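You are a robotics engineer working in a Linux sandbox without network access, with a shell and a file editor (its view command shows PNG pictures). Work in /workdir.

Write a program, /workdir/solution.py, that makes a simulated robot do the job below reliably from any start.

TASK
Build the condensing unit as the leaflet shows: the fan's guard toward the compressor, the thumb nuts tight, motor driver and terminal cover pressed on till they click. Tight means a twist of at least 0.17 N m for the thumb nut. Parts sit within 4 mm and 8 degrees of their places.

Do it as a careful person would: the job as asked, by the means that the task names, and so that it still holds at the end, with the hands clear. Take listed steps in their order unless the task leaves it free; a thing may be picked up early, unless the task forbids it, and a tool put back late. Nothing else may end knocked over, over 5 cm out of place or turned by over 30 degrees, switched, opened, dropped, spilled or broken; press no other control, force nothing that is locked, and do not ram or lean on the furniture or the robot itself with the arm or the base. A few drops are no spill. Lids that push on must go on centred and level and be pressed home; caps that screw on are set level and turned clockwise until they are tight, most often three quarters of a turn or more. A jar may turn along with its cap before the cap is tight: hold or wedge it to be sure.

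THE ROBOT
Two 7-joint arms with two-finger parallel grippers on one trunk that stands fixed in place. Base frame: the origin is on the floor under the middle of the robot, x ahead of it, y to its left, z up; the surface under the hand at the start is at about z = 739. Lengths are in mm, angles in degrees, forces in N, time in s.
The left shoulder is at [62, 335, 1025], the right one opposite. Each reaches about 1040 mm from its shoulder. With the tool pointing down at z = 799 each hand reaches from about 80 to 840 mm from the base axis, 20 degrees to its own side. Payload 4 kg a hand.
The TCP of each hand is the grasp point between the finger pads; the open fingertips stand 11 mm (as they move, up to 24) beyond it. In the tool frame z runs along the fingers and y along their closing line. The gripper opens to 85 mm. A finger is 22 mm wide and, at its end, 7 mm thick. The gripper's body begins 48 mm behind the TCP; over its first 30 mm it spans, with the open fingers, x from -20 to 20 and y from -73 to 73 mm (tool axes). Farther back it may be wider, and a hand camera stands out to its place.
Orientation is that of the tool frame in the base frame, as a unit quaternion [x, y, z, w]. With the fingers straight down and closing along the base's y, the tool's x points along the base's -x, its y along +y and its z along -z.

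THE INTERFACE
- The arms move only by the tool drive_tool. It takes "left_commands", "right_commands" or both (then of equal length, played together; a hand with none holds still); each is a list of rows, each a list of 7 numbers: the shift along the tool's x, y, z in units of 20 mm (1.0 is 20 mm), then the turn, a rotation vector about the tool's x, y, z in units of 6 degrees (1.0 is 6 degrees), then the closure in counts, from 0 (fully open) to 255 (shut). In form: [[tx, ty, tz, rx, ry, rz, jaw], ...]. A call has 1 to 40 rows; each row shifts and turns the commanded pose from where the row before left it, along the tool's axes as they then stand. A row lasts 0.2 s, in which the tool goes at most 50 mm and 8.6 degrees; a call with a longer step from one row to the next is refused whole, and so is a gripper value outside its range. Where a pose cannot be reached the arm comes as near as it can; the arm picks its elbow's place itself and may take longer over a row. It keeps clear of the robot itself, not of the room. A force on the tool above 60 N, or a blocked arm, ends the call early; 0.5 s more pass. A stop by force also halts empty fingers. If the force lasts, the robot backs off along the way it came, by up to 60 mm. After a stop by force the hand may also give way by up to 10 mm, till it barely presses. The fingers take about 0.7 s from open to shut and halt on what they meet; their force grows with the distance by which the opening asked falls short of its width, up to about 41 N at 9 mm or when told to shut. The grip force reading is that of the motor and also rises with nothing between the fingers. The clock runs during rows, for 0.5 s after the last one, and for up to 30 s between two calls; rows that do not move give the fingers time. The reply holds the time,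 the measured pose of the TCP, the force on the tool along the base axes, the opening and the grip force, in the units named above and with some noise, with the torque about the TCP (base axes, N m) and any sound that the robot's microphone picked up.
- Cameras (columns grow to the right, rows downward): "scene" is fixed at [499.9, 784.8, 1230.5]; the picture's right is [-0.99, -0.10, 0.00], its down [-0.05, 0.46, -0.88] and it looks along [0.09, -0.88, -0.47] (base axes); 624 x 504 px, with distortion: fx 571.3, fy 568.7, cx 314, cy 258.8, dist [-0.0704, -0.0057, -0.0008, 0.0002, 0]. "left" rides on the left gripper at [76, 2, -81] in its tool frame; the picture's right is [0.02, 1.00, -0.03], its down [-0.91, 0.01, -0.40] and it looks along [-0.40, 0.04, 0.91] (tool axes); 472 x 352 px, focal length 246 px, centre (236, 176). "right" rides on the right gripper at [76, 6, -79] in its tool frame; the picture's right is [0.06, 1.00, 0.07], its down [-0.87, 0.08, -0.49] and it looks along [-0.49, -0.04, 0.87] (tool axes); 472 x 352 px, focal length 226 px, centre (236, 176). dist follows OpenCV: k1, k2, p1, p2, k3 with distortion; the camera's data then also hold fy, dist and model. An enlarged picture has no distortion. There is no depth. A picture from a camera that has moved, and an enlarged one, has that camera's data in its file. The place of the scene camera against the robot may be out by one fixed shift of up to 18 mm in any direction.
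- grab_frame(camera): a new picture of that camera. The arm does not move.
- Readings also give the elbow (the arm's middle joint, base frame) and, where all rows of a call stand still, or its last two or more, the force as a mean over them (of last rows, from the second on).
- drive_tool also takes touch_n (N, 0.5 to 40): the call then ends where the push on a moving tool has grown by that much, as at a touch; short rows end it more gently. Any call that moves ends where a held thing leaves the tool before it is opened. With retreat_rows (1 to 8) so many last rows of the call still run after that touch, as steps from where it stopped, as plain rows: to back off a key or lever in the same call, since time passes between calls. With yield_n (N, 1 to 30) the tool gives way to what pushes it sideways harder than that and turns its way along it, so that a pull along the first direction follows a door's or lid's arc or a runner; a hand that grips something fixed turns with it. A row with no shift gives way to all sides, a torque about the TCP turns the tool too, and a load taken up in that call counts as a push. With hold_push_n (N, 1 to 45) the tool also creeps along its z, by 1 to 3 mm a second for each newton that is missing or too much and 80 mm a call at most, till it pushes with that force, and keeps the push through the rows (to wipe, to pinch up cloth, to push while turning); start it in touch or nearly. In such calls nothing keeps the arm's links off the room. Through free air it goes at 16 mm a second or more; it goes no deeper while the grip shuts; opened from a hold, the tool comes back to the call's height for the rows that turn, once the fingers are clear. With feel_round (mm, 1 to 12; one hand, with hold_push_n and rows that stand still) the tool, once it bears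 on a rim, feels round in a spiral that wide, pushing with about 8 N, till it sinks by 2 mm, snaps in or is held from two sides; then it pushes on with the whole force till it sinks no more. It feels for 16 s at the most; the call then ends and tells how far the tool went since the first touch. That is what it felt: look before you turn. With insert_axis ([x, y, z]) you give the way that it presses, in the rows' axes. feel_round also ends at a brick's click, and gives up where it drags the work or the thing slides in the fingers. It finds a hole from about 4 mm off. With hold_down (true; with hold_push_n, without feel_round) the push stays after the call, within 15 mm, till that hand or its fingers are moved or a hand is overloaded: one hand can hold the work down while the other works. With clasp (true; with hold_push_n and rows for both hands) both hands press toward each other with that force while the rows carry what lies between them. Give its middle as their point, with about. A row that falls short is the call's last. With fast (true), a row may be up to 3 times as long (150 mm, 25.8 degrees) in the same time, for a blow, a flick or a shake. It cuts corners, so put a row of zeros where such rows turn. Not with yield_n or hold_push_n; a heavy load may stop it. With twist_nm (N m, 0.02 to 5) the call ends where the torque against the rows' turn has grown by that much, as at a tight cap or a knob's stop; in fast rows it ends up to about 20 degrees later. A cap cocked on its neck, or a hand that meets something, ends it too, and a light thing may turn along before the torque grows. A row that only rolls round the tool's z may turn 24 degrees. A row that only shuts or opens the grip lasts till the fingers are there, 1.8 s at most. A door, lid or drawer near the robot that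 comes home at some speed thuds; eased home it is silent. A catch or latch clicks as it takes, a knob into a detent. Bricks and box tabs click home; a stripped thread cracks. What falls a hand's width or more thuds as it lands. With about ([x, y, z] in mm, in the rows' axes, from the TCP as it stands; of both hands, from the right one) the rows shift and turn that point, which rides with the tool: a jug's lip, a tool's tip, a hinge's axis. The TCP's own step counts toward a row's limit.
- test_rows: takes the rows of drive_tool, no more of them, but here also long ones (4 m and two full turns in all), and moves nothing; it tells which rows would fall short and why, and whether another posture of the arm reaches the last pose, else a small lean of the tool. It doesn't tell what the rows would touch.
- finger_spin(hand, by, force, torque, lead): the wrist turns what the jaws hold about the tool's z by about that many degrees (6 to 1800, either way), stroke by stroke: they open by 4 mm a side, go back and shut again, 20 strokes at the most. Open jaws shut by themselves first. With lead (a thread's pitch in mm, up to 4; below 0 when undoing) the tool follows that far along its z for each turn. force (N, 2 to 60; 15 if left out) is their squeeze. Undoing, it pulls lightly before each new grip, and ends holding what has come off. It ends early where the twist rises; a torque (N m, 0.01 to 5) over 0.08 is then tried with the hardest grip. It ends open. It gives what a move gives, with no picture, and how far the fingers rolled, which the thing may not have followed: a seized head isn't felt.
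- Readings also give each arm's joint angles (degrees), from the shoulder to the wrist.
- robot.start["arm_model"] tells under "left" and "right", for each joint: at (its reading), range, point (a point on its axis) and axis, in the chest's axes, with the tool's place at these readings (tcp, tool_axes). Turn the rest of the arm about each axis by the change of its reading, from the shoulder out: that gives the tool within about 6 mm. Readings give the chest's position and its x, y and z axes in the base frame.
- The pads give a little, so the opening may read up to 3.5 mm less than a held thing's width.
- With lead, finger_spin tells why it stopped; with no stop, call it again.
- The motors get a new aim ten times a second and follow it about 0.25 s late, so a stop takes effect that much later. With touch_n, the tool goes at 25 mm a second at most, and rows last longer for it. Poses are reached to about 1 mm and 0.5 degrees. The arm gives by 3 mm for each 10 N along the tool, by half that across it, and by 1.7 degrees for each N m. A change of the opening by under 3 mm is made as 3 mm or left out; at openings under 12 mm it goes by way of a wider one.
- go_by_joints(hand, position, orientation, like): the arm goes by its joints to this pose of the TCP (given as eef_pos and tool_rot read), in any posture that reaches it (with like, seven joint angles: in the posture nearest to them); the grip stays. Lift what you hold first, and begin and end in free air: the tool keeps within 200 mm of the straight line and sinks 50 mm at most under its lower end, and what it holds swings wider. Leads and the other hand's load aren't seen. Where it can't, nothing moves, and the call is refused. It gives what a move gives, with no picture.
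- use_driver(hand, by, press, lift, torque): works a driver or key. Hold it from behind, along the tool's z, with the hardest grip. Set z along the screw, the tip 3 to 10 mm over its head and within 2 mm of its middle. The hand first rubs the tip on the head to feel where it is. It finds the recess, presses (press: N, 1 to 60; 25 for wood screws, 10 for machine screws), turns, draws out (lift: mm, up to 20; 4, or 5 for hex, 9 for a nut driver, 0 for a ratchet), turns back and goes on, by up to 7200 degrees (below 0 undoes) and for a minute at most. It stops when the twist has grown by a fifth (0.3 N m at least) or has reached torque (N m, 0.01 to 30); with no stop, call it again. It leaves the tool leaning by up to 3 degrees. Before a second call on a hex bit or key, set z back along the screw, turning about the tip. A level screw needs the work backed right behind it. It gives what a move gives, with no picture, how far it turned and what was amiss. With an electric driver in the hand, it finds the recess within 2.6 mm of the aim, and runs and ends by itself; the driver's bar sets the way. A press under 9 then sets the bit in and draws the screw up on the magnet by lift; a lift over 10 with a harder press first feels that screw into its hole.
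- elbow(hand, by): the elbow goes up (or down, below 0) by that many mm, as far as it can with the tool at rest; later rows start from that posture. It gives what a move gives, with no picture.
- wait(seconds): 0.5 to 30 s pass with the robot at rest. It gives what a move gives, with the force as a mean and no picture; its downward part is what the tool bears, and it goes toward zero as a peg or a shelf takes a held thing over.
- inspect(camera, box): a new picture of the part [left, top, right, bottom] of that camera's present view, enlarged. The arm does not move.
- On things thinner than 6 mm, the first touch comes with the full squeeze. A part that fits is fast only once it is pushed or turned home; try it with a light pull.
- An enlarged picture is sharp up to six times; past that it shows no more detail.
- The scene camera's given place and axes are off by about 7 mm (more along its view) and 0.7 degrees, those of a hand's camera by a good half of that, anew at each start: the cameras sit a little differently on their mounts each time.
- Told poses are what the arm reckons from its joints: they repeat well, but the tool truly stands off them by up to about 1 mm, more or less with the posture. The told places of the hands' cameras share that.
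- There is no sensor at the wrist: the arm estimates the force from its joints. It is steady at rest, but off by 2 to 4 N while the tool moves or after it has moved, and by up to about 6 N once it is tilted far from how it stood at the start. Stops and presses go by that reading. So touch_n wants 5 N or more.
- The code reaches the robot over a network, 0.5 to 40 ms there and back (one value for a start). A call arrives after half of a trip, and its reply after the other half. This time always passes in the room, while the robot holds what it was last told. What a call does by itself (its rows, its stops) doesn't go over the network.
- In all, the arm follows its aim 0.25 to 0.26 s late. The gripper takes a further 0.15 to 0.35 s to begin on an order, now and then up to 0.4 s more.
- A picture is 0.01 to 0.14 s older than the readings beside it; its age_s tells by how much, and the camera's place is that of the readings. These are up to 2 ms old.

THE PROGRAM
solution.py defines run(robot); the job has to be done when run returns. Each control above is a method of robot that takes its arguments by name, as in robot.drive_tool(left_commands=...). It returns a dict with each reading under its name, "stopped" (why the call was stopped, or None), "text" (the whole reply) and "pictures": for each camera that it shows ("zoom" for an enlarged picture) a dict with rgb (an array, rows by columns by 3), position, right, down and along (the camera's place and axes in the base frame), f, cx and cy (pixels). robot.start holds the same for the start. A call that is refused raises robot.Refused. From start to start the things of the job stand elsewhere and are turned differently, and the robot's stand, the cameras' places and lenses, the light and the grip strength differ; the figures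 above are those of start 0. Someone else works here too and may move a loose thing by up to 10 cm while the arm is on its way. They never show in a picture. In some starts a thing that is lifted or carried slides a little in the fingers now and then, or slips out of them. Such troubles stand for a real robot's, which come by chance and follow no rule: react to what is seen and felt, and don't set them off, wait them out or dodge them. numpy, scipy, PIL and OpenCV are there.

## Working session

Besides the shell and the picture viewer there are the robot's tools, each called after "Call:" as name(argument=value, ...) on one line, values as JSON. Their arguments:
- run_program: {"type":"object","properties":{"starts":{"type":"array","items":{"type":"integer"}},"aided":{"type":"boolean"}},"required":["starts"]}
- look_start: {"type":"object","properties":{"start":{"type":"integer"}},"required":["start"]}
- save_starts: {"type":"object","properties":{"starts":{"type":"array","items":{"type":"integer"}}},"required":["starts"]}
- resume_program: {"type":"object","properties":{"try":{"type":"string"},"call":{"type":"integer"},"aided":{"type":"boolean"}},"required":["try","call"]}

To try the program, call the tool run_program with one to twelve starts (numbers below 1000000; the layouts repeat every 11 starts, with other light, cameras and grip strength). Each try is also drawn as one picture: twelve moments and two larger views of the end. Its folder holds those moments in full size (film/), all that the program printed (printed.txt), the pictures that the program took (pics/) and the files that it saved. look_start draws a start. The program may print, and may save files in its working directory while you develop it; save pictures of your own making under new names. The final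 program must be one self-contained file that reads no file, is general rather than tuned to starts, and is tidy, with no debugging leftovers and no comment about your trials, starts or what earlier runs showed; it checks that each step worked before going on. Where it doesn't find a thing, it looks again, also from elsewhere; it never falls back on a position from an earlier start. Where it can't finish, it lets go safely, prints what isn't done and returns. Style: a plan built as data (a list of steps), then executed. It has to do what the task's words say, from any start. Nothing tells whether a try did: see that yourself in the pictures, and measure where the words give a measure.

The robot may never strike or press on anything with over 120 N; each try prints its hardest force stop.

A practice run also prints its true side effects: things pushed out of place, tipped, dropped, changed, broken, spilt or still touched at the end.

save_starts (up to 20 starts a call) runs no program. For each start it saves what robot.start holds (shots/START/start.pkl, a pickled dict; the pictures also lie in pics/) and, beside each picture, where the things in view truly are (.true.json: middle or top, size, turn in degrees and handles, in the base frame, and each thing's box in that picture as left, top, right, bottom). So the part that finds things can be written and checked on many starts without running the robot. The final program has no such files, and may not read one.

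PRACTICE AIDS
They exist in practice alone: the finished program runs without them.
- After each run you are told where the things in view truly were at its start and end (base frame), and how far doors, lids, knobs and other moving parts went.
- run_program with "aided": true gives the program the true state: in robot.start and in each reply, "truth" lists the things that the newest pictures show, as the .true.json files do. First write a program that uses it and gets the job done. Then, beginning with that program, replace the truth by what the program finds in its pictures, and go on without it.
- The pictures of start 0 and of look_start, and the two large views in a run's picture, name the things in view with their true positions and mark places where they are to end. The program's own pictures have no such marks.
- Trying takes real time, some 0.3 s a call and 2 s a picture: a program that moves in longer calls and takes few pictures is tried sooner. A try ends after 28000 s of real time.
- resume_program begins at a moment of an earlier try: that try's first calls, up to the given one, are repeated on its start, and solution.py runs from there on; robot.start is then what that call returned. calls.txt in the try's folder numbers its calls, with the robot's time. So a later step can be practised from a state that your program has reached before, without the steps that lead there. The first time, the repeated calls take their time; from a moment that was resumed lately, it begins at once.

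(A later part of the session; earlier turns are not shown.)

```bash
cd /workdir && cat src/70_skills.py
```

```text
# ---------------------------------------------------------------- taking and letting go

def withdraw(arm):
    """Lets go and draws the hand back to where it sees what it held."""
    arm.load = None
    arm.set_opening(max(arm.opening, arm.gap + 10))
    arm.move(backed(arm.tool, 25), lookout(arm.tool, 25), pace=15, rest=2)


def reach_for(bench, thing, grip):
    """Brings the open hand over a thing, and measures it from there."""
    grip.arm.opening = WIDE
    dev("grip", thing.kind.name, grip.note)  # DEV
    bench.travel(grip.arm, lookout(thing.frame @ grip.take, 20))
    if not bench.sight(grip.arm, thing):
        raise Trouble(f"the {thing.kind.name} is not where it was")


def grasp(bench, thing, grip):
    """Goes down round a thing and shuts the fingers on it."""
    reach_for(bench, thing, grip)
    arm, tool, width = grip.arm, thing.frame @ grip.take, grip.handle.width * bench.scale
    arm.opening = grip.opening
    arm.move(backed(tool, 25), rest=2)
    if any(arm.move(tool, touch_n=8) or norm(arm.tool[:3, 3] - tool[:3, 3]) < 2 for _ in range(2)):
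        arm.set_opening(width - grip.handle.squeeze)
        dev("gripped", arm.gap - width, arm.reply[arm.name + "_finger_force"], untwist(inv(tool) @ arm.tool), arm.force)  # DEV
        if abs(arm.gap - width) < 4.5 and arm.grips:
            return
    withdraw(arm)
    raise Trouble(f"the fingers did not get hold of the {thing.kind.name}")


def check_load(bench, arm):
    if not (arm.grips and bench.sight_load(arm)):
        raise Trouble(f"the {arm.load.kind.name} has slipped")


def pick(bench, thing, grip):
    grasp(bench, thing, grip)
    arm, clear = grip.arm, thing.at[2] + 20
    arm.take(thing)
    arm.move(raised(arm.tool, grip.handle.lift), pace=10, rest=2)
    for _ in range(5 if thing.kind.weight else 0):
        if thing.at[2] < clear and not arm.reply["stopped"]:    # too heavy this far out
            dev("heavy", thing.at[2] - clear + 20)  # DEV
            arm.move(pose(25 * unit((arm.shoulder - thing.at) * (1, 1, 0))) @ arm.tool, pace=10, rest=2)
    check_load(bench, arm)


def lower(arm, aim):
    """Goes down to the aim, or until the load is stopped; gives how far it stays above the aim."""
    for force, past in ((7, 2), (10, 3)):
        if arm.tool[2, 3] - aim[2, 3] > 1.5:
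            arm.move(raised(aim, -past), pace=4, touch_n=force)
            dev("  down", (arm.reply["stopped"] or "")[:60], arm.tool[:3, 3] - aim[:3, 3], arm.force)  # DEV
    return arm.tool[2, 3] - aim[2, 3]


def lay(arm, frame):
    """Lowers the load to a frame on the bench that it is over, and lets go."""
    aim = raised(frame @ inv(arm.hold), -1)
    arm.move(raised(aim, arm.tool[2, 3] - aim[2, 3]), pace=20)
    lower(arm, aim)
    thing = arm.load
    withdraw(arm)
    thing.frame = frame


# ---------------------------------------------------------------- parts that lie badly

def anywhere(frame):
    return True


def any_grip(bench, thing, frame):
    """A function that gives the best grip by any handle from this frame to another."""
    return Grips(bench, thing, frame, range(len(thing.kind.handles))).best


def plan_move(bench, thing, grip_for, aims, count=6):
    """A grip that brings a part to a free spot, and its frame there; or None.

    Each aim is a way to rest, and a test that the frame has to pass.
    """
    for rest, suits in aims:
        stance = thing.kind.stance(bench.scale, *rest)
        for spot in bench.free_spots(thing, stance)[:count]:
            frames = [pose(spot, yaw) @ stance for yaw in np.arange(0, thing.kind.period_in(stance) or 1, 30)]
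            moves = [(grip, frame) for grip, frame in zip(map(grip_for, frames), frames) if grip]
            for grip, frame in sorted(moves, key=lambda move: move[0].cost):
                if suits(frame):
                    return grip, frame @ grip.turn
    return None


def move_part(bench, thing, aims, count=6):
    """Moves a part to a free spot, for the first of the aims that can be met."""
    t0 = time.time()  # DEV
    move = plan_move(bench, thing, any_grip(bench, thing, thing.frame), aims, count)
    dev("plan move", time.time() - t0, move and (move[1][:3, 3], round(tilt_of(move[1]))))  # DEV
    if not move:
        raise Trouble(f"the hands can't move the {thing.kind.name} as it lies")
    grip, frame = move
    pick(bench, thing, grip)
    if norm(untwist(grip.arm.hold @ grip.take)[3:]) > 8:    # it has swung in the fingers
        _, frame = plan_move(bench, thing, partial(keep_grip, bench, grip.arm), aims, count) or (None, None)
    if frame is None:
        raise Trouble(f"the {thing.kind.name} hangs badly in the fingers")
    bench.travel(grip.arm, raised(frame @ inv(grip.arm.hold), 25))
    check_load(bench, grip.arm)
    lay(grip.arm, frame)
    if not bench.sight(grip.arm, thing):
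        raise Trouble(f"the {thing.kind.name} did not stay where it was set down")


def free_hands(bench):
    """Sets down what a hand still holds: on a free spot, or else right where it is."""
    for arm in bench.arms:
        thing = arm.load
        if thing:
            arm.rest()
            aims = [(rest, anywhere) for rest in (*thing.kind.rests, UPRIGHT)]
            move = arm.grips and plan_move(bench, thing, partial(keep_grip, bench, arm), aims)
            with suppress(Trouble):
                if move:
                    bench.travel(arm, raised(move[1] @ inv(arm.hold), 35))
                    lay(arm, move[1])
            if arm.load and arm.grips:
                lay(arm, raised(thing.frame, bench.level - thing.kind.bottom(thing.frame)))
            arm.load, thing.fallen = None, True


def plan_hand_over(bench, thing, start, seat):
    """The grips with which one hand takes a part up and the other to its seat, and the frame between; or None."""
    plans = []
    for (giver, taker), yaw in itertools.product(itertools.permutations(bench.arms), (0, -25, 25)):
        meeting = sized(pose((560, 0, bench.level + MEETING), yaw, roll=45 * giver.side), bench.scale)
        taking = Grips(bench, thing, meeting, arms=[taker]).best(seat.frame(bench), seat.entry)
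        if taking:
            tool = meeting @ taking.take
            hand = [carry(stage, hand_points(gap, 10))
                    for stage, gap in ((tool, 40), (lookout(tool, 20), 85), (lookout(tool, 70), 85))]
            giving = Grips(bench, thing, start, [1], [giver]).best(meeting, -10, hand)
            plans += [(giving, taking, meeting)] if giving else []
    return min(plans, key=lambda plan: plan[0].cost + plan[1].cost, default=None)


def hand_over(bench, thing, giving, taking, meeting):
    giver, taker = giving.arm, taking.arm
    pick(bench, thing, giving)
    bench.travel(giver, meeting @ giving.turn @ inv(giver.hold))
    check_load(bench, giver)
    thing.frame = thing.frame @ inv(giving.turn)
    giver.take(thing)
    bench.travel(taker, backed(thing.frame @ taking.take, 200))
    grasp(bench, thing, taking)
    taker.take(thing)
    giver.load = None
    giver.set_opening(giver.gap + 12)
    giver.move(backed(giver.tool, 25), backed(giver.tool, 200), pace=20)
    check_load(bench, taker)


def fetch(bench, thing, seat):
    """Gets a part into a hand that can seat it, first moving it or standing it up if need be; gives the grip."""
    def direct(frame):
        upright = min(tilt_of(frame @ turn) for turn in kind.turns) < (20 if stands else 50)
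        return upright and Grips(bench, thing, frame).best(seat.frame(bench), seat.entry)

    def onward(frame):
        if stands:
            return plan_move(bench, thing, any_grip(bench, thing, frame), [(UPRIGHT, direct)], 2)
        return plan_hand_over(bench, thing, frame, seat)

    kind, stands = thing.kind, UPRIGHT in thing.kind.rests
    aims = [(rest, direct if rest == UPRIGHT else onward) for rest in kind.rests if rest != UPSIDE_DOWN]
    for _ in range(4):
        if grip := direct(thing.frame):
            pick(bench, thing, grip)
            return grip
        if plan := not stands and onward(thing.frame):
            hand_over(bench, thing, *plan)
            return plan[1]
        move_part(bench, thing, aims + [(rest, anywhere) for rest in kind.rests])
    raise Trouble(f"the {kind.name} does not come to hand")


# ---------------------------------------------------------------- seating

@dataclass(eq=False)
class Seat:
    """A part's place in the unit."""
    kind: Kind
    entry: float    # how far the part goes into it
    points: list    # for each of the part's pegs: the kind of part that bears it, and where

    def frame(self, bench):
        """The frame that brings the part's pegs to the points, as they were last seen."""
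        points = np.array([carry(bench.first(host).frame, point) for host, point in self.points])
        pegs = np.array(self.kind.pegs, float)
        here, there = ((p - p.mean(0)) @ (1, 1j, 0) for p in (pegs, points))
        yaw = np.degrees(np.angle(np.vdot(here, there)))
        return sized(pose(points.mean(0), yaw), bench.scale) @ pose(-pegs.mean(0))

    def holds(self, bench, thing):
        marks = [*self.kind.pegs, self.kind.mesh.high * UP]
        wanted = carry(self.frame(bench), marks)
        return any(np.abs(carry(thing.frame @ turn, marks) - wanted).max() < 3.5 for turn in self.kind.turns)

    def part(self, bench):
        return next((thing for thing in bench.things if thing.seat is self), None)


def put(bench, grip, seat):
    """Carries the load over its seat, measures both once more, lowers it by touch and lets go."""
    arm, thing, entry = grip.arm, grip.arm.load, seat.entry * bench.scale

    def goal(rise=0.0):
        return raised(seat.frame(bench) @ grip.turn @ inv(arm.hold), rise)

    bench.travel(arm, lookout(goal(), entry + 8))
    for aside in ((0, 0), (0, 0), (1.2, 0), (-1.2, 0), (0, 1.2), (0, -1.2)):
        check_load(bench, arm)
        for host in dict(seat.points):
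            if not bench.sight(arm, bench.first(host)):
                raise Trouble(f"the {host.name} is not where it was")
        aim = pose((*aside, 0)) @ goal()
        arm.move(raised(aim, entry + 8), pace=20)
        short = lower(arm, aim)
        if not arm.grips:
            raise Trouble(f"the {thing.kind.name} has slipped")
        if short < min(entry / 2, 3):
            withdraw(arm)
            thing.frame = seat.frame(bench)
            return
        arm.move(goal(entry + 8), lookout(goal(), entry + 8), pace=15, rest=2)
    raise Trouble(f"the {thing.kind.name} does not go into its seat")


def install(bench, seat):
    """Takes a loose part and sets it in the seat."""
    loose, place = [thing for thing in bench.all(seat.kind) if not thing.seat], seat.frame(bench)[:3, 3]
    if not loose:
        raise Trouble(f"no {seat.kind.name} was found")
    thing = min(loose, key=lambda thing: norm(thing.at - place))
    if not seat.holds(bench, thing):
        grip = fetch(bench, thing, seat)
        grip.arm.clicked = False
        put(bench, grip, seat)
        if not (bench.sight(grip.arm, thing) and seat.holds(bench, thing)):
            raise Trouble(f"the {seat.kind.name} is not in its seat")
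        thing.fast = grip.arm.clicked and seat.kind in (DRIVER, COVER)
    thing.seat = seat


def press_home(bench, seat):
    """Presses on a seated part with the shut fingertips until it clicks."""
    thing = seat.part(bench)
    grip = Grips(bench, thing, thing.frame).best(thing.frame, 25)
    if not grip:
        raise Trouble(f"the {seat.kind.name} is out of reach")
    reach_for(bench, thing, grip)
    arm = grip.arm
    arm.set_opening(0)
    tips = carry(arm.tool, pads_mesh(0).quads.reshape(-1, 3))
    tip = tips[tips[:, 2] < tips[:, 2].min() + 0.5].mean(0)
    touch = pose(carry(thing.frame, seat.kind.mesh.high * UP) - tip) @ arm.tool
    arm.move(raised(touch, 12), raised(touch, 4), pace=15)
    arm.clicked = False
    for preload, force in ((0, 25), (0, 40), (6, 40)):
        if preload:
            arm.move(raised(touch, -preload), pace=3)
        arm.move(raised(touch, -50), pace=3, touch_n=force)
        dev("  press", force, arm.clicked, (arm.reply["stopped"] or "")[:60], arm.tool[:3, 3] - touch[:3, 3], arm.force)  # DEV
        arm.move(raised(touch, 4), pace=5)
        if arm.clicked:
            break
    arm.move(raised(touch, 25), pace=15)
    thing.fast = arm.clicked
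    if not thing.fast:
        raise Trouble(f"the {seat.kind.name} did not click")


# ---------------------------------------------------------------- the thumb nuts

PAN_SPREAD = 125    # how far from its middle the pan's friction acts
STROKES = 5         # between two looks at a nut


def best_stroke(bench, pan, stud, spare=0.0):
    """The longest roll round a stud, with the camera away from the compressor: (angle, arm, first bearing)."""
    top = carry(pan, (*stud, 63))
    bearings = heading(top - (pan @ COMPRESSOR_SEAT)[:3, 3]) + np.arange(-30, 31)
    best = 0.0, None, 0.0
    for arm in sorted(bench.arms, key=lambda arm: norm(arm.shoulder - top)):
        at = top + spare * unit((top - arm.shoulder) * (1, 1, 0))
        able = bearings[np.isfinite(arm.strain([pointing(at, bearing) for bearing in bearings]))]
        for run in np.split(able, np.flatnonzero(np.diff(able) > 1.5) + 1):
            if len(run) - 1 > best[0]:
                best = len(run) - 1, arm, run[-1]
    return best


def swept(points, way, margin):
    """Whether the pan comes near the points in any of these frames."""
    return any((np.abs(carry(inv(frame), points[::4])[:, :2]) < PAN.mesh.high[:2] + margin).all(1).any()
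               for frame in way)


def trail(frame, hitch, move):
    """The frames that the pan goes through when it is drawn by one of its points, round which it can swing."""
    way = [frame]
    for step in [np.divide(move, 6)] * 6:
        lever = carry(way[-1], hitch) - way[-1][:3, 3]
        swing = np.degrees(np.cross(lever, step)[2] / (lever @ lever + PAN_SPREAD ** 2))
        way.append(pose(step) @ turned(way[-1], swing, hitch))
    return way[1:]


def plan_slide(bench, pan):
    """The least slide that brings the studs within reach: by which mount and how far, and the parts in its way."""
    moves = sorted(((x, y, 0) for x in range(-200, 101, 10) for y in range(-195, 196, 15)), key=norm)
    loose = [thing for thing in bench.things if thing is not pan and not thing.seat]
    least, best = np.inf, None
    for move, mount in itertools.product(moves, bench.all(MOUNT)):
        way = trail(pan.frame, carry(inv(pan.frame), mount.at), move)
        if norm(move) < least and all(best_stroke(bench, way[-1], stud, 12)[0] > 40 for stud in STUDS):
            hit = [thing for thing in loose if swept(thing.points, way, 8)]
            cost = norm(move) + sum(100 if thing.kind in (*SMALL, DRIVER, FAN) else np.inf for thing in hit)
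            if cost < least:
                least, best = cost, (mount, move, hit)
                note = move, np.round(carry(inv(pan.frame), mount.at)), heading(way[-1][:, 0]) - heading(pan.frame[:, 0]), [thing.kind.name for thing in hit]  # DEV
    if not best:
        raise Trouble("there is no room to draw the pan within reach")
    dev("draw near", note)  # DEV
    return best


def draw_near(bench):
    """Slides the pan over the bench by a mount, so that a hand can stand upright over each stud."""
    pan = bench.first(PAN)
    mount, move, hit = plan_slide(bench, pan)
    hitch = carry(inv(pan.frame), mount.at)
    for thing in hit:
        def clear(frame, points=thing.kind.points):
            return not swept(carry(frame, points), trail(pan.frame, hitch, move), 30)
        move_part(bench, thing, [(UPRIGHT, clear)], 30)
    arm = bench.nearer_arm(mount.at + move)
    grip = Grips(bench, mount, mount.frame, arms=[arm]).best(mount.frame)
    if not grip:
        raise Trouble("the base pan is out of reach")
    grasp(bench, mount, grip)
    start = arm.tool
    arm.move(pose(move) @ start, pace=6)
    bench.shift(pan, trail(pan.frame, hitch, (arm.tool - start)[:3, 3] * (1, 1, 0))[-1])
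    dev("  dragged", arm.reply["stopped"], arm.force)  # DEV
    withdraw(arm)
    if not bench.sight(bench.overlook(pan.at), pan, 30, 25):
        raise Trouble("the base pan did not follow the hand")


def sight_nut(bench, arm, nut, holds):
    """Measures a nut on its stud, with the open hand round it in each of the holds."""
    views = []
    for hold in holds:
        if not arm.move(pose(nut.at) @ hold, pace=10, rest=2):
            raise Trouble("the hand was stopped at the thumb nut")
        views.append(arm.look(nut.corners, 4))
    frames = [raised(nut.frame, rise) for rise in (2, 0, -2)]
    share, frame = roam(NUT.mesh, frames, views, bench.solids(nut), (2, 2, 2, 0, 0, 0), 3)
    snap("turn", views, [(NUT.mesh, frame)], bench.solids(nut), nut.frame)  # DEV
    dev("  nut", frame[:3, 3] - nut.at, share, truly(bench, frame))  # DEV
    if share < PROOF:
        raise Trouble("the thumb nut is not seen on its stud")
    nut.frame = frame


def tighten(bench, seat):
    """Turns a nut down stroke by stroke, until it is on its foot and the hardest grip only slips round it."""
    nut, pan, stud = seat.part(bench), bench.first(PAN), seat.points[0][1][:2]
    foot = carry(pan.frame @ COMPRESSOR_SEAT, (0, 0, 4))[2]
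    angle, arm, bearing = best_stroke(bench, pan.frame, stud)
    if angle < 20:
        raise Trouble("the thumb nut is out of reach")
    width, third = NUT.handles[0].width * bench.scale, np.r_[0, 0, 0, 0, 0, angle / 3]
    arm.opening = width - 12
    stroke = [arm.row(), *[arm.row(third)] * 3]
    arm.opening = width + 8
    stroke += [arm.row(), *[arm.row(-third)] * 3]
    first, last = (grip_on(NUT.handles[0], bench.scale, way, 0) for way in (bearing, bearing - angle))
    bench.travel(arm, pose(nut.at + 30 * UP) @ last)
    if not bench.sight(arm, nut):
        raise Trouble("the thumb nut is not on its stud")
    heights, two_turns = [], int(np.ceil(720 / (STROKES * angle)))
    for _ in range(40):
        sight_nut(bench, arm, nut, (last, first))
        heights.append(nut.at[2] - foot)
        dev("  tighten", arm.name, angle, heights[-1])  # DEV
        if len(heights) > two_turns and heights[-1 - two_turns] - 0.8 < heights[-1] < 2.5:
            nut.fast = True
            arm.move(raised(arm.tool, 30), pace=15)
            return
        arm.move(pose(nut.at) @ first)
        if not arm.drive((stroke * STROKES)[:-3], twist_nm=1.2):
            if "torque" not in arm.reply["stopped"]:
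                heights.pop()
            arm.rest()
    raise Trouble("the thumb nut does not come tight")
```

```bash
cd /workdir && cat src/80_plan.py; cat dev/ed.py dev/ev.sh dev/lg.py dev/snaps.py dev/lib.py dev/tr.py dev/notight.py dev/drop.py dev/upto.py; ls runs | tr '\n' ' '; df -h /workdir | tail -1
```

```text
# ---------------------------------------------------------------- the plan

def is_measured(bench):
    return bench.scale is not None


def is_within_reach(bench):
    if not is_measured(bench) or sum(nut.fast for nut in bench.all(NUT)) == len(STUDS):
        return is_measured(bench)
    return all(best_stroke(bench, bench.first(PAN).frame, stud, 3)[0] > 30 for stud in STUDS)


def is_seated(bench, seat):
    return seat.part(bench) is not None


def is_fast(bench, seat):
    return is_seated(bench, seat) and seat.part(bench).fast


def on(host, *points):
    return [(host, point) for point in points]


MOUNT_SEATS = [Seat(MOUNT, 31, on(PAN, (*stud, 12))) for stud in STUDS]
COMPRESSOR_PLACE = Seat(COMPRESSOR, 15, on(PAN, *[(*stud, 28) for stud in STUDS]))
NUT_SEATS = [Seat(NUT, 4, on(PAN, (*stud, 39.5))) for stud in STUDS]
DRIVER_SEAT = Seat(DRIVER, 8, on(PAN, (77, -76, 12), (147, -76, 12)))
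COVER_SEAT = Seat(COVER, 9, on(COMPRESSOR, (11, -6, 83)))
FAN_SEAT = Seat(FAN, 18, on(PAN, (-75, -26, 12), (-75, 66, 12)))
RECEIVER_SEAT = Seat(RECEIVER, 20, on(PAN, (-22, -68, 12)))
CONDENSER_SEAT = Seat(CONDENSER, 20, on(PAN, (-109, -40, 12), (-109, 80, 12)))
LIQUID_SEAT = Seat(LIQUID_PIPE, 10, on(CONDENSER, (0, -60, 120)) + on(RECEIVER, (0, 0, 120)))
DISCHARGE_SEAT = Seat(DISCHARGE_PIPE, 10, on(CONDENSER, (0, 60, 120)) + on(COMPRESSOR, (-16, 8, 104)))

# Each step: its name, what does it, what tells that it is done, and the seat that these two are given.
PLAN = [
    ("find the base pan and the parts", prepare, is_measured),
    *[(f"set mount {k}", install, is_seated, seat) for k, seat in enumerate(MOUNT_SEATS, 1)],
    ("bring the studs within reach", draw_near, is_within_reach),
    ("set the compressor", install, is_seated, COMPRESSOR_PLACE),
    *[(f"set thumb nut {k}", install, is_seated, seat) for k, seat in enumerate(NUT_SEATS, 1)],
    *[(f"tighten thumb nut {k}", tighten, is_fast, seat) for k, seat in enumerate(NUT_SEATS, 1)],
    ("set the motor driver", install, is_seated, DRIVER_SEAT),
    ("press the motor driver home", press_home, is_fast, DRIVER_SEAT),
    ("set the terminal cover", install, is_seated, COVER_SEAT),
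    ("press the terminal cover home", press_home, is_fast, COVER_SEAT),
    ("set the fan", install, is_seated, FAN_SEAT),
    ("set the receiver", install, is_seated, RECEIVER_SEAT),
    ("set the condenser", install, is_seated, CONDENSER_SEAT),
    ("set the liquid pipe", install, is_seated, LIQUID_SEAT),
    ("set the discharge pipe", install, is_seated, DISCHARGE_SEAT),
]
ATTEMPTS = 7


def open_steps(bench):
    return [(name, action, arguments) for name, action, done, *arguments in PLAN if not done(bench, *arguments)]


def recover(bench):
    """After a trouble: frees the hands, and looks how things stand where it happened."""
    place = max(bench.arms, key=lambda arm: norm(arm.tool - arm.home)).tool[:3, 3]
    free_hands(bench)
    if is_measured(bench):
        take_stock(bench, place)


def run(robot):
    robot = Spy(robot)  # DEV
    bench, attempts = Bench(robot), Counter()
    resume(bench)  # DEV
    while (steps := open_steps(bench)) and attempts[steps[0][0]] < ATTEMPTS:
        name, action, arguments = steps[0]
        attempts[name] += 1
        checkpoint(bench, name)  # DEV
        try:
            action(bench, *arguments)
        except (Trouble, robot.Refused) as trouble:
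            print(f"Trouble with '{name}': {trouble}.")
            dev("TROUBLE", trouble); checkpoint(bench, "trouble")  # DEV
            with suppress(Trouble, robot.Refused):
                recover(bench)
    for arm in sorted(bench.arms, key=lambda arm: -norm(arm.tool - arm.home)):
        with suppress(Trouble, robot.Refused):
            bench.park(arm)
    print("Not done: " + "; ".join(name for name, *_ in steps) + "." if steps else "The condensing unit is built.")
def sub(p,a,b):
    p='/workdir/src/'+p; s=open(p).read(); assert s.count(a)==1,(p,a,s.count(a)); open(p,'w').write(s.replace(a,b))
def between(p,a,b,new):
    p='/workdir/src/'+p; s=open(p).read(); i=s.index(a); j=s.index(b,i+1) if b else len(s); open(p,'w').write(s[:i]+new+s[j:])
#!/bin/bash
# ev.sh RUN "step" [pattern]: events of a step
awk -v s="== $2" '/== / && !/== trouble/ {on=index($0,s)>0} on' runs/$1/dev.txt | grep -E "${3:-INJECT|examine|TROUBLE|grip|plan move|in hand|down}" | grep -v "was stopped" | sed -E 's/ +/ /g; s/\[ /[/g; s/([0-9]\.[0-9])[0-9]( |\])/\1\2/g' | cut -c1-${W:-170}
import sys,re
run,step=sys.argv[1],sys.argv[2]; lim=int(sys.argv[3]) if len(sys.argv)>3 else 999; skip=int(sys.argv[4]) if len(sys.argv)>4 else 0
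D=open(f'/workdir/runs/{run}/dev.txt').read().split('\n'); L=open(f'/workdir/runs/{run}/log.txt').read().split('\n')
num=lambda l:int(re.match(r'\[?(\d+)',l).group(1))
if step[0].isdigit(): a,b=int(step)-1,99999; i=next(i for i,l in enumerate(D) if l and num(l)>a); j=len(D)
else:
    i=next(i for i,l in enumerate(D) if '== ' in l and step in l); j=next((j for j in range(i+1,len(D)) if '== ' in D[j]),len(D))
    a=num(D[i]); b=num(D[j]) if j<len(D) else 99999
rows=[(num(l),0,re.sub(r"drive_tool |_commands|'|\[\]|; the commanded pose is now the measured one",'',l)) for l in L if l and a<num(l)<=b and 'inspect' not in l]+[(num(l),1,'   '+l.replace('; the commanded pose is now the measured one','')) for l in D[i:j] if l]
for r in sorted(rows,key=lambda r:r[:2])[skip:skip+lim]: print(r[2][:300])
import sys,glob,cv2,numpy as np
run=glob.glob(f'/workdir/runs/{sys.argv[1]}*')[0]
ims=[]
for a in sys.argv[2:]:
    fs=sorted(glob.glob(f'{run}/snaps/{int(a):03d}_*')) if a.isdigit() else sorted(glob.glob(f'{run}/snaps/*{a}*'))
    for f in fs:
        im=cv2.imread(f); ims+=[im[:,i:i+472] for i in range(0,im.shape[1],472)]
c=min(len(ims),3 if len(ims)<=9 else 4)
while len(ims)%c: ims.append(ims[0]*0)
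cv2.imwrite('/workdir/view/s.png',np.vstack([np.hstack(ims[i:i+c]) for i in range(0,len(ims),c)]))
import pickle, json, inspect, sys, glob, os, time
for f in sorted(glob.glob('/workdir/src/*.py')): exec(compile(open(f).read(),f,'exec'))
np.set_printoptions(precision=2,suppress=True,linewidth=200)
def sheet(ims,cols=3):
    ims=list(ims)
    while len(ims)%cols: ims.append(ims[0]*0)
    return np.vstack([np.hstack(ims[i:i+cols]) for i in range(0,len(ims),cols)])
def overlay(v,items,others=(),text='',gain=1):
    im=np.clip(255*(v.rgb[:,:,::-1]/255)**(1/gain),0,255).astype(np.uint8).copy()
    for mesh,T in items:
        loc,n,rim=v.trace(mesh,T,others,3)
        for p,r in zip(v.project(carry(T,loc)),rim):
            im[int(round(p[1])),int(round(p[0]))]=(255,0,255) if r else (0,200,0)
    cv2.putText(im,text,(5,15),0,0.5,(0,0,255),1)
    return im
def shift2d(v,mesh,T,others,mm):
    loc,n,rim=v.trace(mesh,T,others)
    P=carry(T,loc); px=v.project(P); k=v.f/v.depth(P).mean()
    b=np.round(np.arctan2(n[:,1],n[:,0])/(np.pi/8)).astype(int)%8
    c=np.zeros(2)
    for R,st in [(mm*k,3),(4,1)]:
        M=v.edge_map(st+1)
        g=np.arange(-R,R+.1,st); G=np.stack(np.meshgrid(g,g),-1).reshape(-1,2)+c
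        q=np.clip(np.round(px[None]+G[:,None]).astype(int),0,v.size-1)
        sc=(M[b[None],q[...,1],q[...,0]]*np.where(rim,1,.5)).mean(1); c=G[sc.argmax()]
    return c
def T_of(p,q):
    T=pose(p); T[:3,:3]=Rotation.from_quat(q).as_matrix(); return T
def rectify(v,T,ua,va,ur,vr,k,st=10,off=(0,0,0),gain=1.):
    U,W=np.meshgrid(np.arange(ur[0],ur[1],1/k),np.arange(vr[0],vr[1],np.sign(vr[1]-vr[0])/k))
    P=np.zeros(U.shape+(3,))+off; P[...,ua]=U; P[...,va]=W
    im=cv2.remap(v.rgb,v.project(carry(T,P)).astype(np.float32),None,cv2.INTER_CUBIC)
    im=(255*(np.clip(im[:,:,::-1],0,255)/255)**(1/gain)).astype(np.uint8).copy()
    for a in range(-400,400,st):
        for b in range(-400,400,st):
            x,y=int(round((a-ur[0])*k)),int(round((b-vr[0])*k*np.sign(vr[1]-vr[0])))
            cv2.circle(im,(x,y),1,(0,255,255) if a and b else (0,0,255),-1)
        if a%(2*st)==0:
            cv2.putText(im,str(a),(int((a-ur[0])*k)-8,10),0,.35,(255,0,0)); cv2.putText(im,str(a),(0,int((a-vr[0])*k*np.sign(vr[1]-vr[0]))+3),0,.35,(255,0,0))
    return im
def unpack(d,gap=85,pads=True,C=np.eye(4)):
    v=View.__new__(View); v.frame=d['frame']@C; v.f=d['f']; v.centre=d['centre']; v.rgb=cv2.imdecode(d['png'],1).astype(np.float32); v.size=np.array(v.rgb.shape[1::-1]); v.maps={}
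    v.covers=[(fingers_mesh(gap,pads),d['tool'])]; return v
exec(open('/workdir/dev/seed.py').read().split('def save')[0])
class FakeRobot:
    def __init__(s,n): s.start=pickle.load(open(f'/workdir/shots/{n%11}/start.pkl','rb'))
    def grab_frame(s,camera): return s.start
def load_survey(n,run='018'):
    D=pickle.load(open(f'/workdir/runs/{run}_start{n}/survey.pkl','rb'))
    b=Bench(FakeRobot(n)); seed(b,D['truth'])
    cf=f'/workdir/dev/cal_{run}_{n}.pkl'
    if not os.path.exists(cf):
        for a in b.arms:
            a.mount,a.gap=D['mount'][a.name]; a.calibrate([unpack(d,pads=False) for d in D['pads'][a.name]])
        pickle.dump({a.name:a.correction for a in b.arms},open(cf,'wb'))
    C=pickle.load(open(cf,'rb'))
    return b,[unpack(d,C=C[a]) for a,d in D['wide']],[(k,T,unpack(d,C=C[a])) for a,k,T,d in D['zoom']]
def load_snap(f):
    D=pickle.load(open(f,'rb')); G=globals()
    return G[D['items'][0][0]],D['items'][0][1],D['seed'],[unpack(d,d['gap']) for d in D['views']],[(G[n].mesh,T) for n,T in D['others']],D['views'][0]['tool'],D['views'][0]['gap']
def snaps_of(pat):
    for p in sorted(glob.glob(pat)): yield p.split('/')[-3]+' '+os.path.basename(p)[:-4], load_snap(os.path.dirname(p)+'/'+os.path.basename(p)[:3]+'.pkl')
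def load_state(run,call):
    global STATE
    STATE=pickle.load(open(f'/workdir/runs/{run}/states/{call}.pkl','rb')); STATE=('x',*STATE[1:])
    b=Bench(FakeRobot(int(run.split('start')[1]))); resume(b); return b
import sys,pickle,glob
def truths(run):
    f=open(glob.glob(f'/workdir/runs/{run}*/truth.pkl')[0],'rb'); out=[]
    while True:
        try: out.append(pickle.load(f))
        except EOFError: return out
if __name__=='__main__':
    seen=set(); lo=int(sys.argv[2]); hi=int(sys.argv[3]) if len(sys.argv)>3 else 99999
    for n,name,tr in truths(sys.argv[1]):
        for t in tr:
            k=(t['name'],*[round(c/3) for c in t.get('centre',[0,0,0])],round(t.get('tilt',0)/4))
            if k not in seen and lo<=n<=hi: print(n,name,t['name'],t.get('centre'),'yaw',t.get('yaw'),'tilt',t.get('tilt'),t.get('size'),t.get('foot_top_z'))
            seen.add(k)
PLAN = [s for s in PLAN if s[1] is not tighten]
_follow, _drive, _checkpoint = Bench.follow, Arm.drive, checkpoint
DROP = dict(step=None, done=set(), rng=None, cut=None, kinds=None, far=0.9)
def checkpoint(bench, name):
    if name != 'trouble': DROP['step'] = name
    _checkpoint(bench, name)
def follow(self, arm, goal):
    if DROP['rng'] is None: DROP['rng'] = np.random.default_rng(int(abs(arm.mount[0, 3]) * 1e4))
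    if arm.load and DROP['step'] not in DROP['done'] and str(DROP['step']).startswith('set') and (DROP['kinds'] is None or arm.load.kind in DROP['kinds']):
        DROP['done'].add(DROP['step']); DROP['cut'] = DROP['rng'].uniform(0, DROP['far'])
    _follow(self, arm, goal)
def drive(self, rows, **options):
    if DROP['cut'] is None: return _drive(self, rows, **options)
    k, DROP['cut'] = int(DROP['cut'] * len(rows)), None
    rows = [list(r) for r in rows[:k + 2]]
    for r in rows[k:]: r[6] = float(max(3 * (WIDE - self.gap - 12), 0))
    _drive(self, rows); self.rest(3)
    dev('INJECTED DROP', self.load.kind.name, self.load.middle)
    return False
Bench.follow, Arm.drive = follow, drive
DROP['kinds'] = [k for k in STOCK if k is not FAN]
_open, _recover, FAILS = open_steps, recover, Counter()
def recover(bench):
    FAILS[DROP['step']] += 1; _recover(bench)
def open_steps(bench):
    for name in [n for n in FAILS if FAILS[n] == 4]:
        print('GIVEN UP', name); FAILS[name] += 1
    return [s for s in _open(bench) if FAILS[s[0]] < 4]
_print = print
def print(*a, **k):
    if 'stopped on its way' not in str(a[0]) or k: _print(*a, **k)
PLAN = PLAN[:12]
002_start1 003_start0 004_start0 005_start0 006_start0 007_start0 009_start0 010_start0 010_start9 011_start0 012_start0 013_start0 014_start0 015_start0 016_start0 017_start0 018_start0 018_start1 018_start10 018_start2 018_start3 018_start4 018_start5 018_start6 018_start7 018_start8 018_start9 019_start0 019_start1 019_start10 019_start2 019_start3 019_start4 019_start5 019_start6 019_start7 019_start8 019_start9 020_start7 021_start11 021_start12 021_start13 021_start14 021_start15 021_start16 021_start17 021_start18 021_start19 021_start20 021_start21 022_start0 022_start9 023_start0 023_start1 023_start2 023_start3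 023_start7 023_start9 024_start100 024_start101 025_start100 026_start100 027_start100 028_start100 029_start100 /dev/vda        252G  5.3G   76G   7% /
```

```bash
cd /workdir && for n in 11 12 13 14 15 16 17 18 19 20 21; do echo "--- $n"; W=210 dev/ev.sh 021_start$n "set the discharge" "TROUBLE|grip |in hand|down|sight (cond|comp)"; done | cut -c1-200 | head -120
```

```text
--- 11
[362] grip discharge pipe ('left', 18, 12, 0, 5.5, 0.4)
[369] in hand discharge pipe [0.1 -0.2 0.0 0.1 0.1 0.0] support 0.91
[371] in hand discharge pipe [-0.0 0.1 -0. -0.0 0.4 -0.0] support 0.88
[372] sight condenser [664.5 -19.5 751.1 ] -72.7 moved [0.6 0.1 -0.0] support 0.91
[373] sight compressor [715.2 -186.5 766.1] -72.7 moved [0.5 -0.0 0.6] support 0.82
[375] down stopped in row 6 (left hand): the force on the tool changed by as much as was asked; the commanded pose now lies on the row's line, as far along as the tool got [0.3 0.1 8.7] [1.6 1.4 0.7]
[376] down stopped in row 3 (left hand): the force on the tool changed by as much as was asked; the commanded pose now lies on the row's line, as far along as the tool got [-0.3 -0.1 8.7] [1.4 0.3 -0.
[378] in hand discharge pipe [-0.3 -0.0 0.0 0.0 0.0 0.1] support 0.83
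[379] sight condenser [664.7 -19.4 751.1 ] -72.6 moved [-0.0 0.1 0.1] support 0.9
[380] sight compressor [715.4 -186.6 766.1] -72.8 moved [0.1 0.1 -0.0] support 0.79
[382] down stopped in row 5 (left hand): the force on the tool changed by as much as was asked; the commanded pose now lies on the row's line, as far along as the tool got [0.3 0.2 8.9] [2.7 0.6 1.8]
[383] down stopped in row 3 (left hand): the force on the tool changed by as much as was asked; the commanded pose now lies on the row's line, as far along as the tool got [0.3 -0.2 8.9] [3.4 0.3 1.4]
[385] in hand discharge pipe [0.1 0.0 0.0 -0.0 0.3 -0.0] support 0.86
[386] sight condenser [664.7 -19.3 751.1 ] -72.8 moved [-0.0 0.0 -0.1] support 0.9
[387] sight compressor [715.4 -186.4 766.1] -72.7 moved [-0.2 0.0 0.0] support 0.78
[389] down stopped in row 6 (left hand): the force on the tool changed by as much as was asked; the commanded pose now lies on the row's line, as far along as the tool got [0.6 -0.3 9.1] [1.1 -1. 0.3]
[390] down stopped in row 4 (left hand): the force on the tool changed by as much as was asked; the commanded pose now lies on the row's line, as far along as the tool got [-0.1 -0.3 9.0] [1.6 -0.4 0.
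[392] in hand discharge pipe [0.1 -0.0 0.0 0.0 0.9 0.0] support 0.8
[393] sight condenser [664.7 -19.5 751.1 ] -72.7 moved [0.1 -0.0 0.0] support 0.89
[394] sight compressor [715.3 -186.7 766.1] -72.8 moved [0.3 -0.2 -0.0] support 0.75
[396] down stopped in row 6 (left hand): the force on the tool changed by as much as was asked; the commanded pose now lies on the row's line, as far along as the tool got [-0.7 -0.6 8.8] [2.1 -0.8 2.
[397] down stopped in row 3 (left hand): the force on the tool changed by as much as was asked; the commanded pose now lies on the row's line, as far along as the tool got [0.6 -0.5 8.9] [2.6 -0.1 1.9
[399] in hand discharge pipe [-0.3 -0.0 0.0 0.0 0.3 -0.0] support 0.83
[400] sight condenser [665.0 -19.3 751.1 ] -72.9 moved [-0.1 0.3 -0.1] support 0.89
[401] sight compressor [715.4 -186.5 766.1] -72.7 moved [-0.1 0.1 0.0] support 0.78
[403] down stopped in row 6 (left hand): the force on the tool changed by as much as was asked; the commanded pose now lies on the row's line, as far along as the tool got [-0.0 -0.1 8.6] [1.5 1.2 2.5
[404] down stopped in row 3 (left hand): the force on the tool changed by as much as was asked; the commanded pose now lies on the row's line, as far along as the tool got [1.0 -0.4 9.1] [1.4 1.3 3.1]
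[406] in hand discharge pipe [-0.2 0.3 0.0 0.0 0.0 -0. ] support 0.83
[407] sight condenser [665.0 -19.1 751.1 ] -72.9 moved [-0.1 0.1 0.0] support 0.91
[408] sight compressor [715.3 -186.4 766.1] -72.8 moved [-0.1 -0.0 -0.0] support 0.78
[410] down stopped in row 6 (left hand): the force on the tool changed by as much as was asked; the commanded pose now lies on the row's line, as far along as the tool got [0.5 -0.0 8.8] [0.2 -0.1 1.4
[411] down stopped in row 3 (left hand): the force on the tool changed by as much as was asked; the commanded pose now lies on the row's line, as far along as the tool got [1.1 -0.8 9.0] [1.3 0.1 1.5]
[412] TROUBLE the discharge pipe does not go into its seat
[415] in hand discharge pipe [0.6 -0.1 0.0 0. 0.5 0.0] support 0.75
[417] down stopped in row 6 (left hand): the force on the tool changed by as much as was asked; the commanded pose now lies on the row's line, as far along as the tool got [-0.5 -0.2 7.5] [-0.9 -2.3 3
[418] down stopped in row 3 (left hand): the force on the tool changed by as much as was asked; the commanded pose now lies on the row's line, as far along as the tool got [0.8 -0.6 8.0] [0.4 -1.4 2.7
[420] in hand discharge pipe [0.2 -0.0 0.0 0.0 0.1 -0.1] support 0.79
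[422] down stopped in row 6 (left hand): the force on the tool changed by as much as was asked; the commanded pose now lies on the row's line, as far along as the tool got [0.2 -0.5 7.6] [-0.3 -0.4 1.
[423] down stopped in row 3 (left hand): the force on the tool changed by as much as was asked; the commanded pose now lies on the row's line, as far along as the tool got [0.2 -0.3 7.7] [-0.3 -0.3 0.
[425] in hand discharge pipe [-0.4 0.2 0. 0.0 -0.0 0.0] support 0.78
[427] down stopped in row 6 (left hand): the force on the tool changed by as much as was asked; the commanded pose now lies on the row's line, as far along as the tool got [0.3 -0.8 7.2] [-0.1 -1. 2.8
[428] down stopped in row 3 (left hand): the force on the tool changed by as much as was asked; the commanded pose now lies on the row's line, as far along as the tool got [0.5 -0.9 7.5] [1.2 -0.1 3.6
[430] in hand discharge pipe [0.2 -0.0 -0. 0.0 0.4 0.0] support 0.77
[432] down stopped in row 6 (left hand): the force on the tool changed by as much as was asked; the commanded pose now lies on the row's line, as far along as the tool got [0.6 -0.4 7.4] [0. -2.1 3. ]
[433] down stopped in row 3 (left hand): the force on the tool changed by as much as was asked; the commanded pose now lies on the row's line, as far along as the tool got [0.5 -0.0 7.6] [-0.5 -1.8 3.
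[435] in hand discharge pipe [-0.0 -0.0 -0. 0.0 0.3 0.0] support 0.77
[437] down stopped in row 6 (left hand): the force on the tool changed by as much as was asked; the commanded pose now lies on the row's line, as far along as the tool got [0.5 0.0 7.6] [0.4 -0.4 2.5]
[438] down stopped in row 3 (left hand): the force on the tool changed by as much as was asked; the commanded pose now lies on the row's line, as far along as the tool got [0.6 -0.1 8.0] [-1.4 0. 2.2]
[440] in hand discharge pipe [-0.2 -0.2 -0. 0.0 -0.0 -0.1] support 0.78
[442] down stopped in row 6 (left hand): the force on the tool changed by as much as was asked; the commanded pose now lies on the row's line, as far along as the tool got [0.7 -0.6 7.0] [1.7 -2.2 1.8
[443] down stopped in row 3 (left hand): the force on the tool changed by as much as was asked; the commanded pose now lies on the row's line, as far along as the tool got [0.9 -0.5 7.3] [1.5 -1.9 2.4
[491] grip discharge pipe ('right', 48, 0, 0, 3.3, 0.9)
[494] TROUBLE the discharge pipe is not where it was
[540] grip discharge pipe ('right', 48, 0, 0, 3.3, 0.9)
[543] TROUBLE the discharge pipe is not where it was
[589] grip discharge pipe ('right', 48, 0, 0, 3.4, 0.9)
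[592] TROUBLE the discharge pipe is not where it was
[636] grip discharge pipe ('right', 48, 0, 0, 3.4, 0.9)
[639] TROUBLE the discharge pipe is not where it was
--- 12
[353] grip discharge pipe ('left', 12, 0, 0, 1.0, 1.3)
[360] in hand discharge pipe [-0.1 0.1 0. 0.2 -0.3 0.1] support 0.91
[362] in hand discharge pipe [0.1 -0.1 0.0 0.1 -0.1 -0.0] support 0.92
[363] sight condenser [776.3 237.4 747.9] -124.3 moved [0.6 0.4 -0.0] support 0.88
[364] sight compressor [666.4 84.5 763.9] -127.6 moved [2.2 -0.8 -3.1] support 0.63
[366] down stopped in row 6 (left hand): the force on the tool changed by as much as was asked; the commanded pose now lies on the row's line, as far along as the tool got [0.0 0.0 9.0] [2. 0.6 1.6]
[367] down None [0.2 0.7 0.1] [1.1 0.9 3.7]
--- 13
[319] grip discharge pipe ('left', 18, 0, 0, 1.7, 0.7)
[326] in hand discharge pipe [-0.8 0.2 -0. 0. 0.0 0.0] support 0.96
[328] in hand discharge pipe [0.4 0.2 -0.0 0.0 0.5 -0.1] support 0.9
[329] sight condenser [633.0 57.9 747.4] -73.2 moved [-0.7 0.2 -0.3 ] support 0.94
[330] sight compressor [684.4 -117.3 763.1] -72.9 moved [0.3 -2.0 0.1] support 0.73
[332] down None [0.9 0.3 -0.2] [-1.9 -0.3 3. ]
--- 14
[325] grip discharge pipe ('left', 0, 0, 0, 1.0, 0.5)
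[332] in hand discharge pipe [-0.2 -0.8 0.0 -0.2 0.3 0.0] support 0.95
[334] in hand discharge pipe [0.0 -0.0 0.0 -0.1 -1.0 0.3] support 0.82
[335] sight condenser [636.6 244.0 757.2] -75.4 moved [0.2 0.2 -0.0] support 0.92
[336] sight compressor [677.5 76.0 772.1 ] -75.8 moved [0.6 -0.7 -0.6] support 0.84
[338] down stopped in row 6 (left hand): the force on the tool changed by as much as was asked; the commanded pose now lies on the row's line, as far along as the tool got [0.1 -0.3 3.2] [-0.2 0. 1.4]
[339] down None [0.1 -0.2 3.2] [-0.5 -0.9 8.5]
[341] in hand discharge pipe [0.3 0.0 0.0 -0.0 -0.7 -0.0] support 0.79
[342] sight condenser [636.6 244.2 757.2] -75.1 moved [-0.2 0.0 0.3] support 0.94
[343] sight compressor [677.8 75.9 772.1 ] -75.7 moved [0.1 0.1 0.1] support 0.81
[345] down stopped in row 6 (left hand): the force on the tool changed by as much as was asked; the commanded pose now lies on the row's line, as far along as the tool got [0.0 0.3 3.3] [0.6 -1.4 1.9]
[346] down None [0.2 -0. 3.0] [-1.3 -1.3 10.1]
[348] in hand discharge pipe [-0.1 -0.1 0.0 -0.1 -0.8 0. ] support 0.82
[349] sight condenser [636.4 244.2 757.2] -75.0 moved [-0.0 -0.1 0.0] support 0.91
[350] sight compressor [677.6 76.1 772.1 ] -75.7 moved [-0.2 -0.1 -0. ] support 0.84
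[352] down None [-0.6 -0.3 2.9] [-0.6 -2.3 6.6]
[353] down None [-0.2 -0.2 2.8] [-3.5 -1.3 14.6]
--- 15
[348] grip discharge pipe ('left', 0, 0, 0, 0.5, 0.3)
[355] in hand discharge pipe [-0.1 -0.4 0.0 -0.0 0.3 0.1] support 0.95
[357] in hand discharge pipe [-0.4 -0.1 0.0 -0.0 -0.1 0.0] support 0.95
[358] sight condenser [592.6 118.5 750.4] -69.4 moved [-0.0 0.3 -0.1] support 0.93
[359] sight compressor [659.4 -61.3 766.8] -69.1 moved [1.8 -2.1 0.0] support 0.84
[361] down None [0.0 0.2 0.3] [-0.6 1.1 2.3]
--- 16
[341] grip discharge pipe ('left', 0, 12, 0, 3.6, 2.5)
[348] in hand discharge pipe [-0.1 -0.0 0.0 0.0 0.7 -0.1] support 0.85
[350] in hand discharge pipe [-0.4 -0.1 0.0 0.0 -0.4 0.0] support 0.83
[351] sight condenser [715.4 100.9 757.0] -96.3 moved [-0.3 -0.1 -0.2] support 0.86
[352] sight compressor [694.2 -85.2 773.0] -95.8 moved [-0.5 -1.4 0.2] support 0.76
[354] down None [0.5 -0.1 0.6] [-0.7 0.5 3.7]
--- 17
[366] grip discharge pipe ('left', 0, -24, 0, 8.0, 0.7)
[374] in hand discharge pipe [0.0 0.3 0.0 0.0 0.1 -0.0] support 0.88
[376] in hand discharge pipe [-0.1 0.0 0.0 0.0 -0.0 -0.1] support 0.95
[377] sight condenser [722.7 11.4 754.5] -103.2 moved [-0.1 -0.4 -0.2] support 0.92
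[378] sight compressor [678.0 -171.3 770.5] -103.1 moved [0.3 -0.9 -0.0] support 0.82
[380] down None [0.4 0.1 0.2] [0.6 2.8 2.8]
--- 18
[380] grip discharge pipe ('left', 0, 0, 0, 0.4, 0.5)
[387] in hand discharge pipe [-0.1 0.0 0.0 -0.0 0.4 0.0] support 0.93
[389] in hand discharge pipe [-0.1 -0.2 0.0 -0.0 -0.2 -0.0] support 0.93
[390] sight condenser [616.3 234.5 758.9] -73.3 moved [0.4 0.2 -0.1] support 0.94
[391] sight compressor [670.2 42.1 776.1 ] -73.3 moved [0.4 0.3 -0.1 ] support 0.72
```

```bash
cd /workdir && ls start0/pics; cat runs/024_start101/printed.txt | head; ls runs/024_start101
```

```text
000_left.json
000_left.png
000_right.json
000_right.png
000_scene.json
000_scene.png
Trouble with 'set mount 3': the right arm was stopped on its way.
Trouble with 'tighten thumb nut 1': the thumb nut does not come tight.
Trouble with 'tighten thumb nut 2': the thumb nut is not seen on its stud.
Trouble with 'set the motor driver': the right arm was stopped on its way.
The condensing unit is built.
calls.txt
film
film.png
pics
printed.txt
solution.py
```

```bash
cd /workdir && python3 dev/snaps.py 021_start14 _334_ _335_ _336_ && cp view/s.png view/a.png && python3 dev/snaps.py 021_start11 _371_ _372_ _373_ && python3 -c "
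import cv2,numpy as np
cv2.imwrite('view/s.png',np.vstack([cv2.imread('view/a.png'),cv2.imread('view/s.png')]))"
```

```text
(no output)
```

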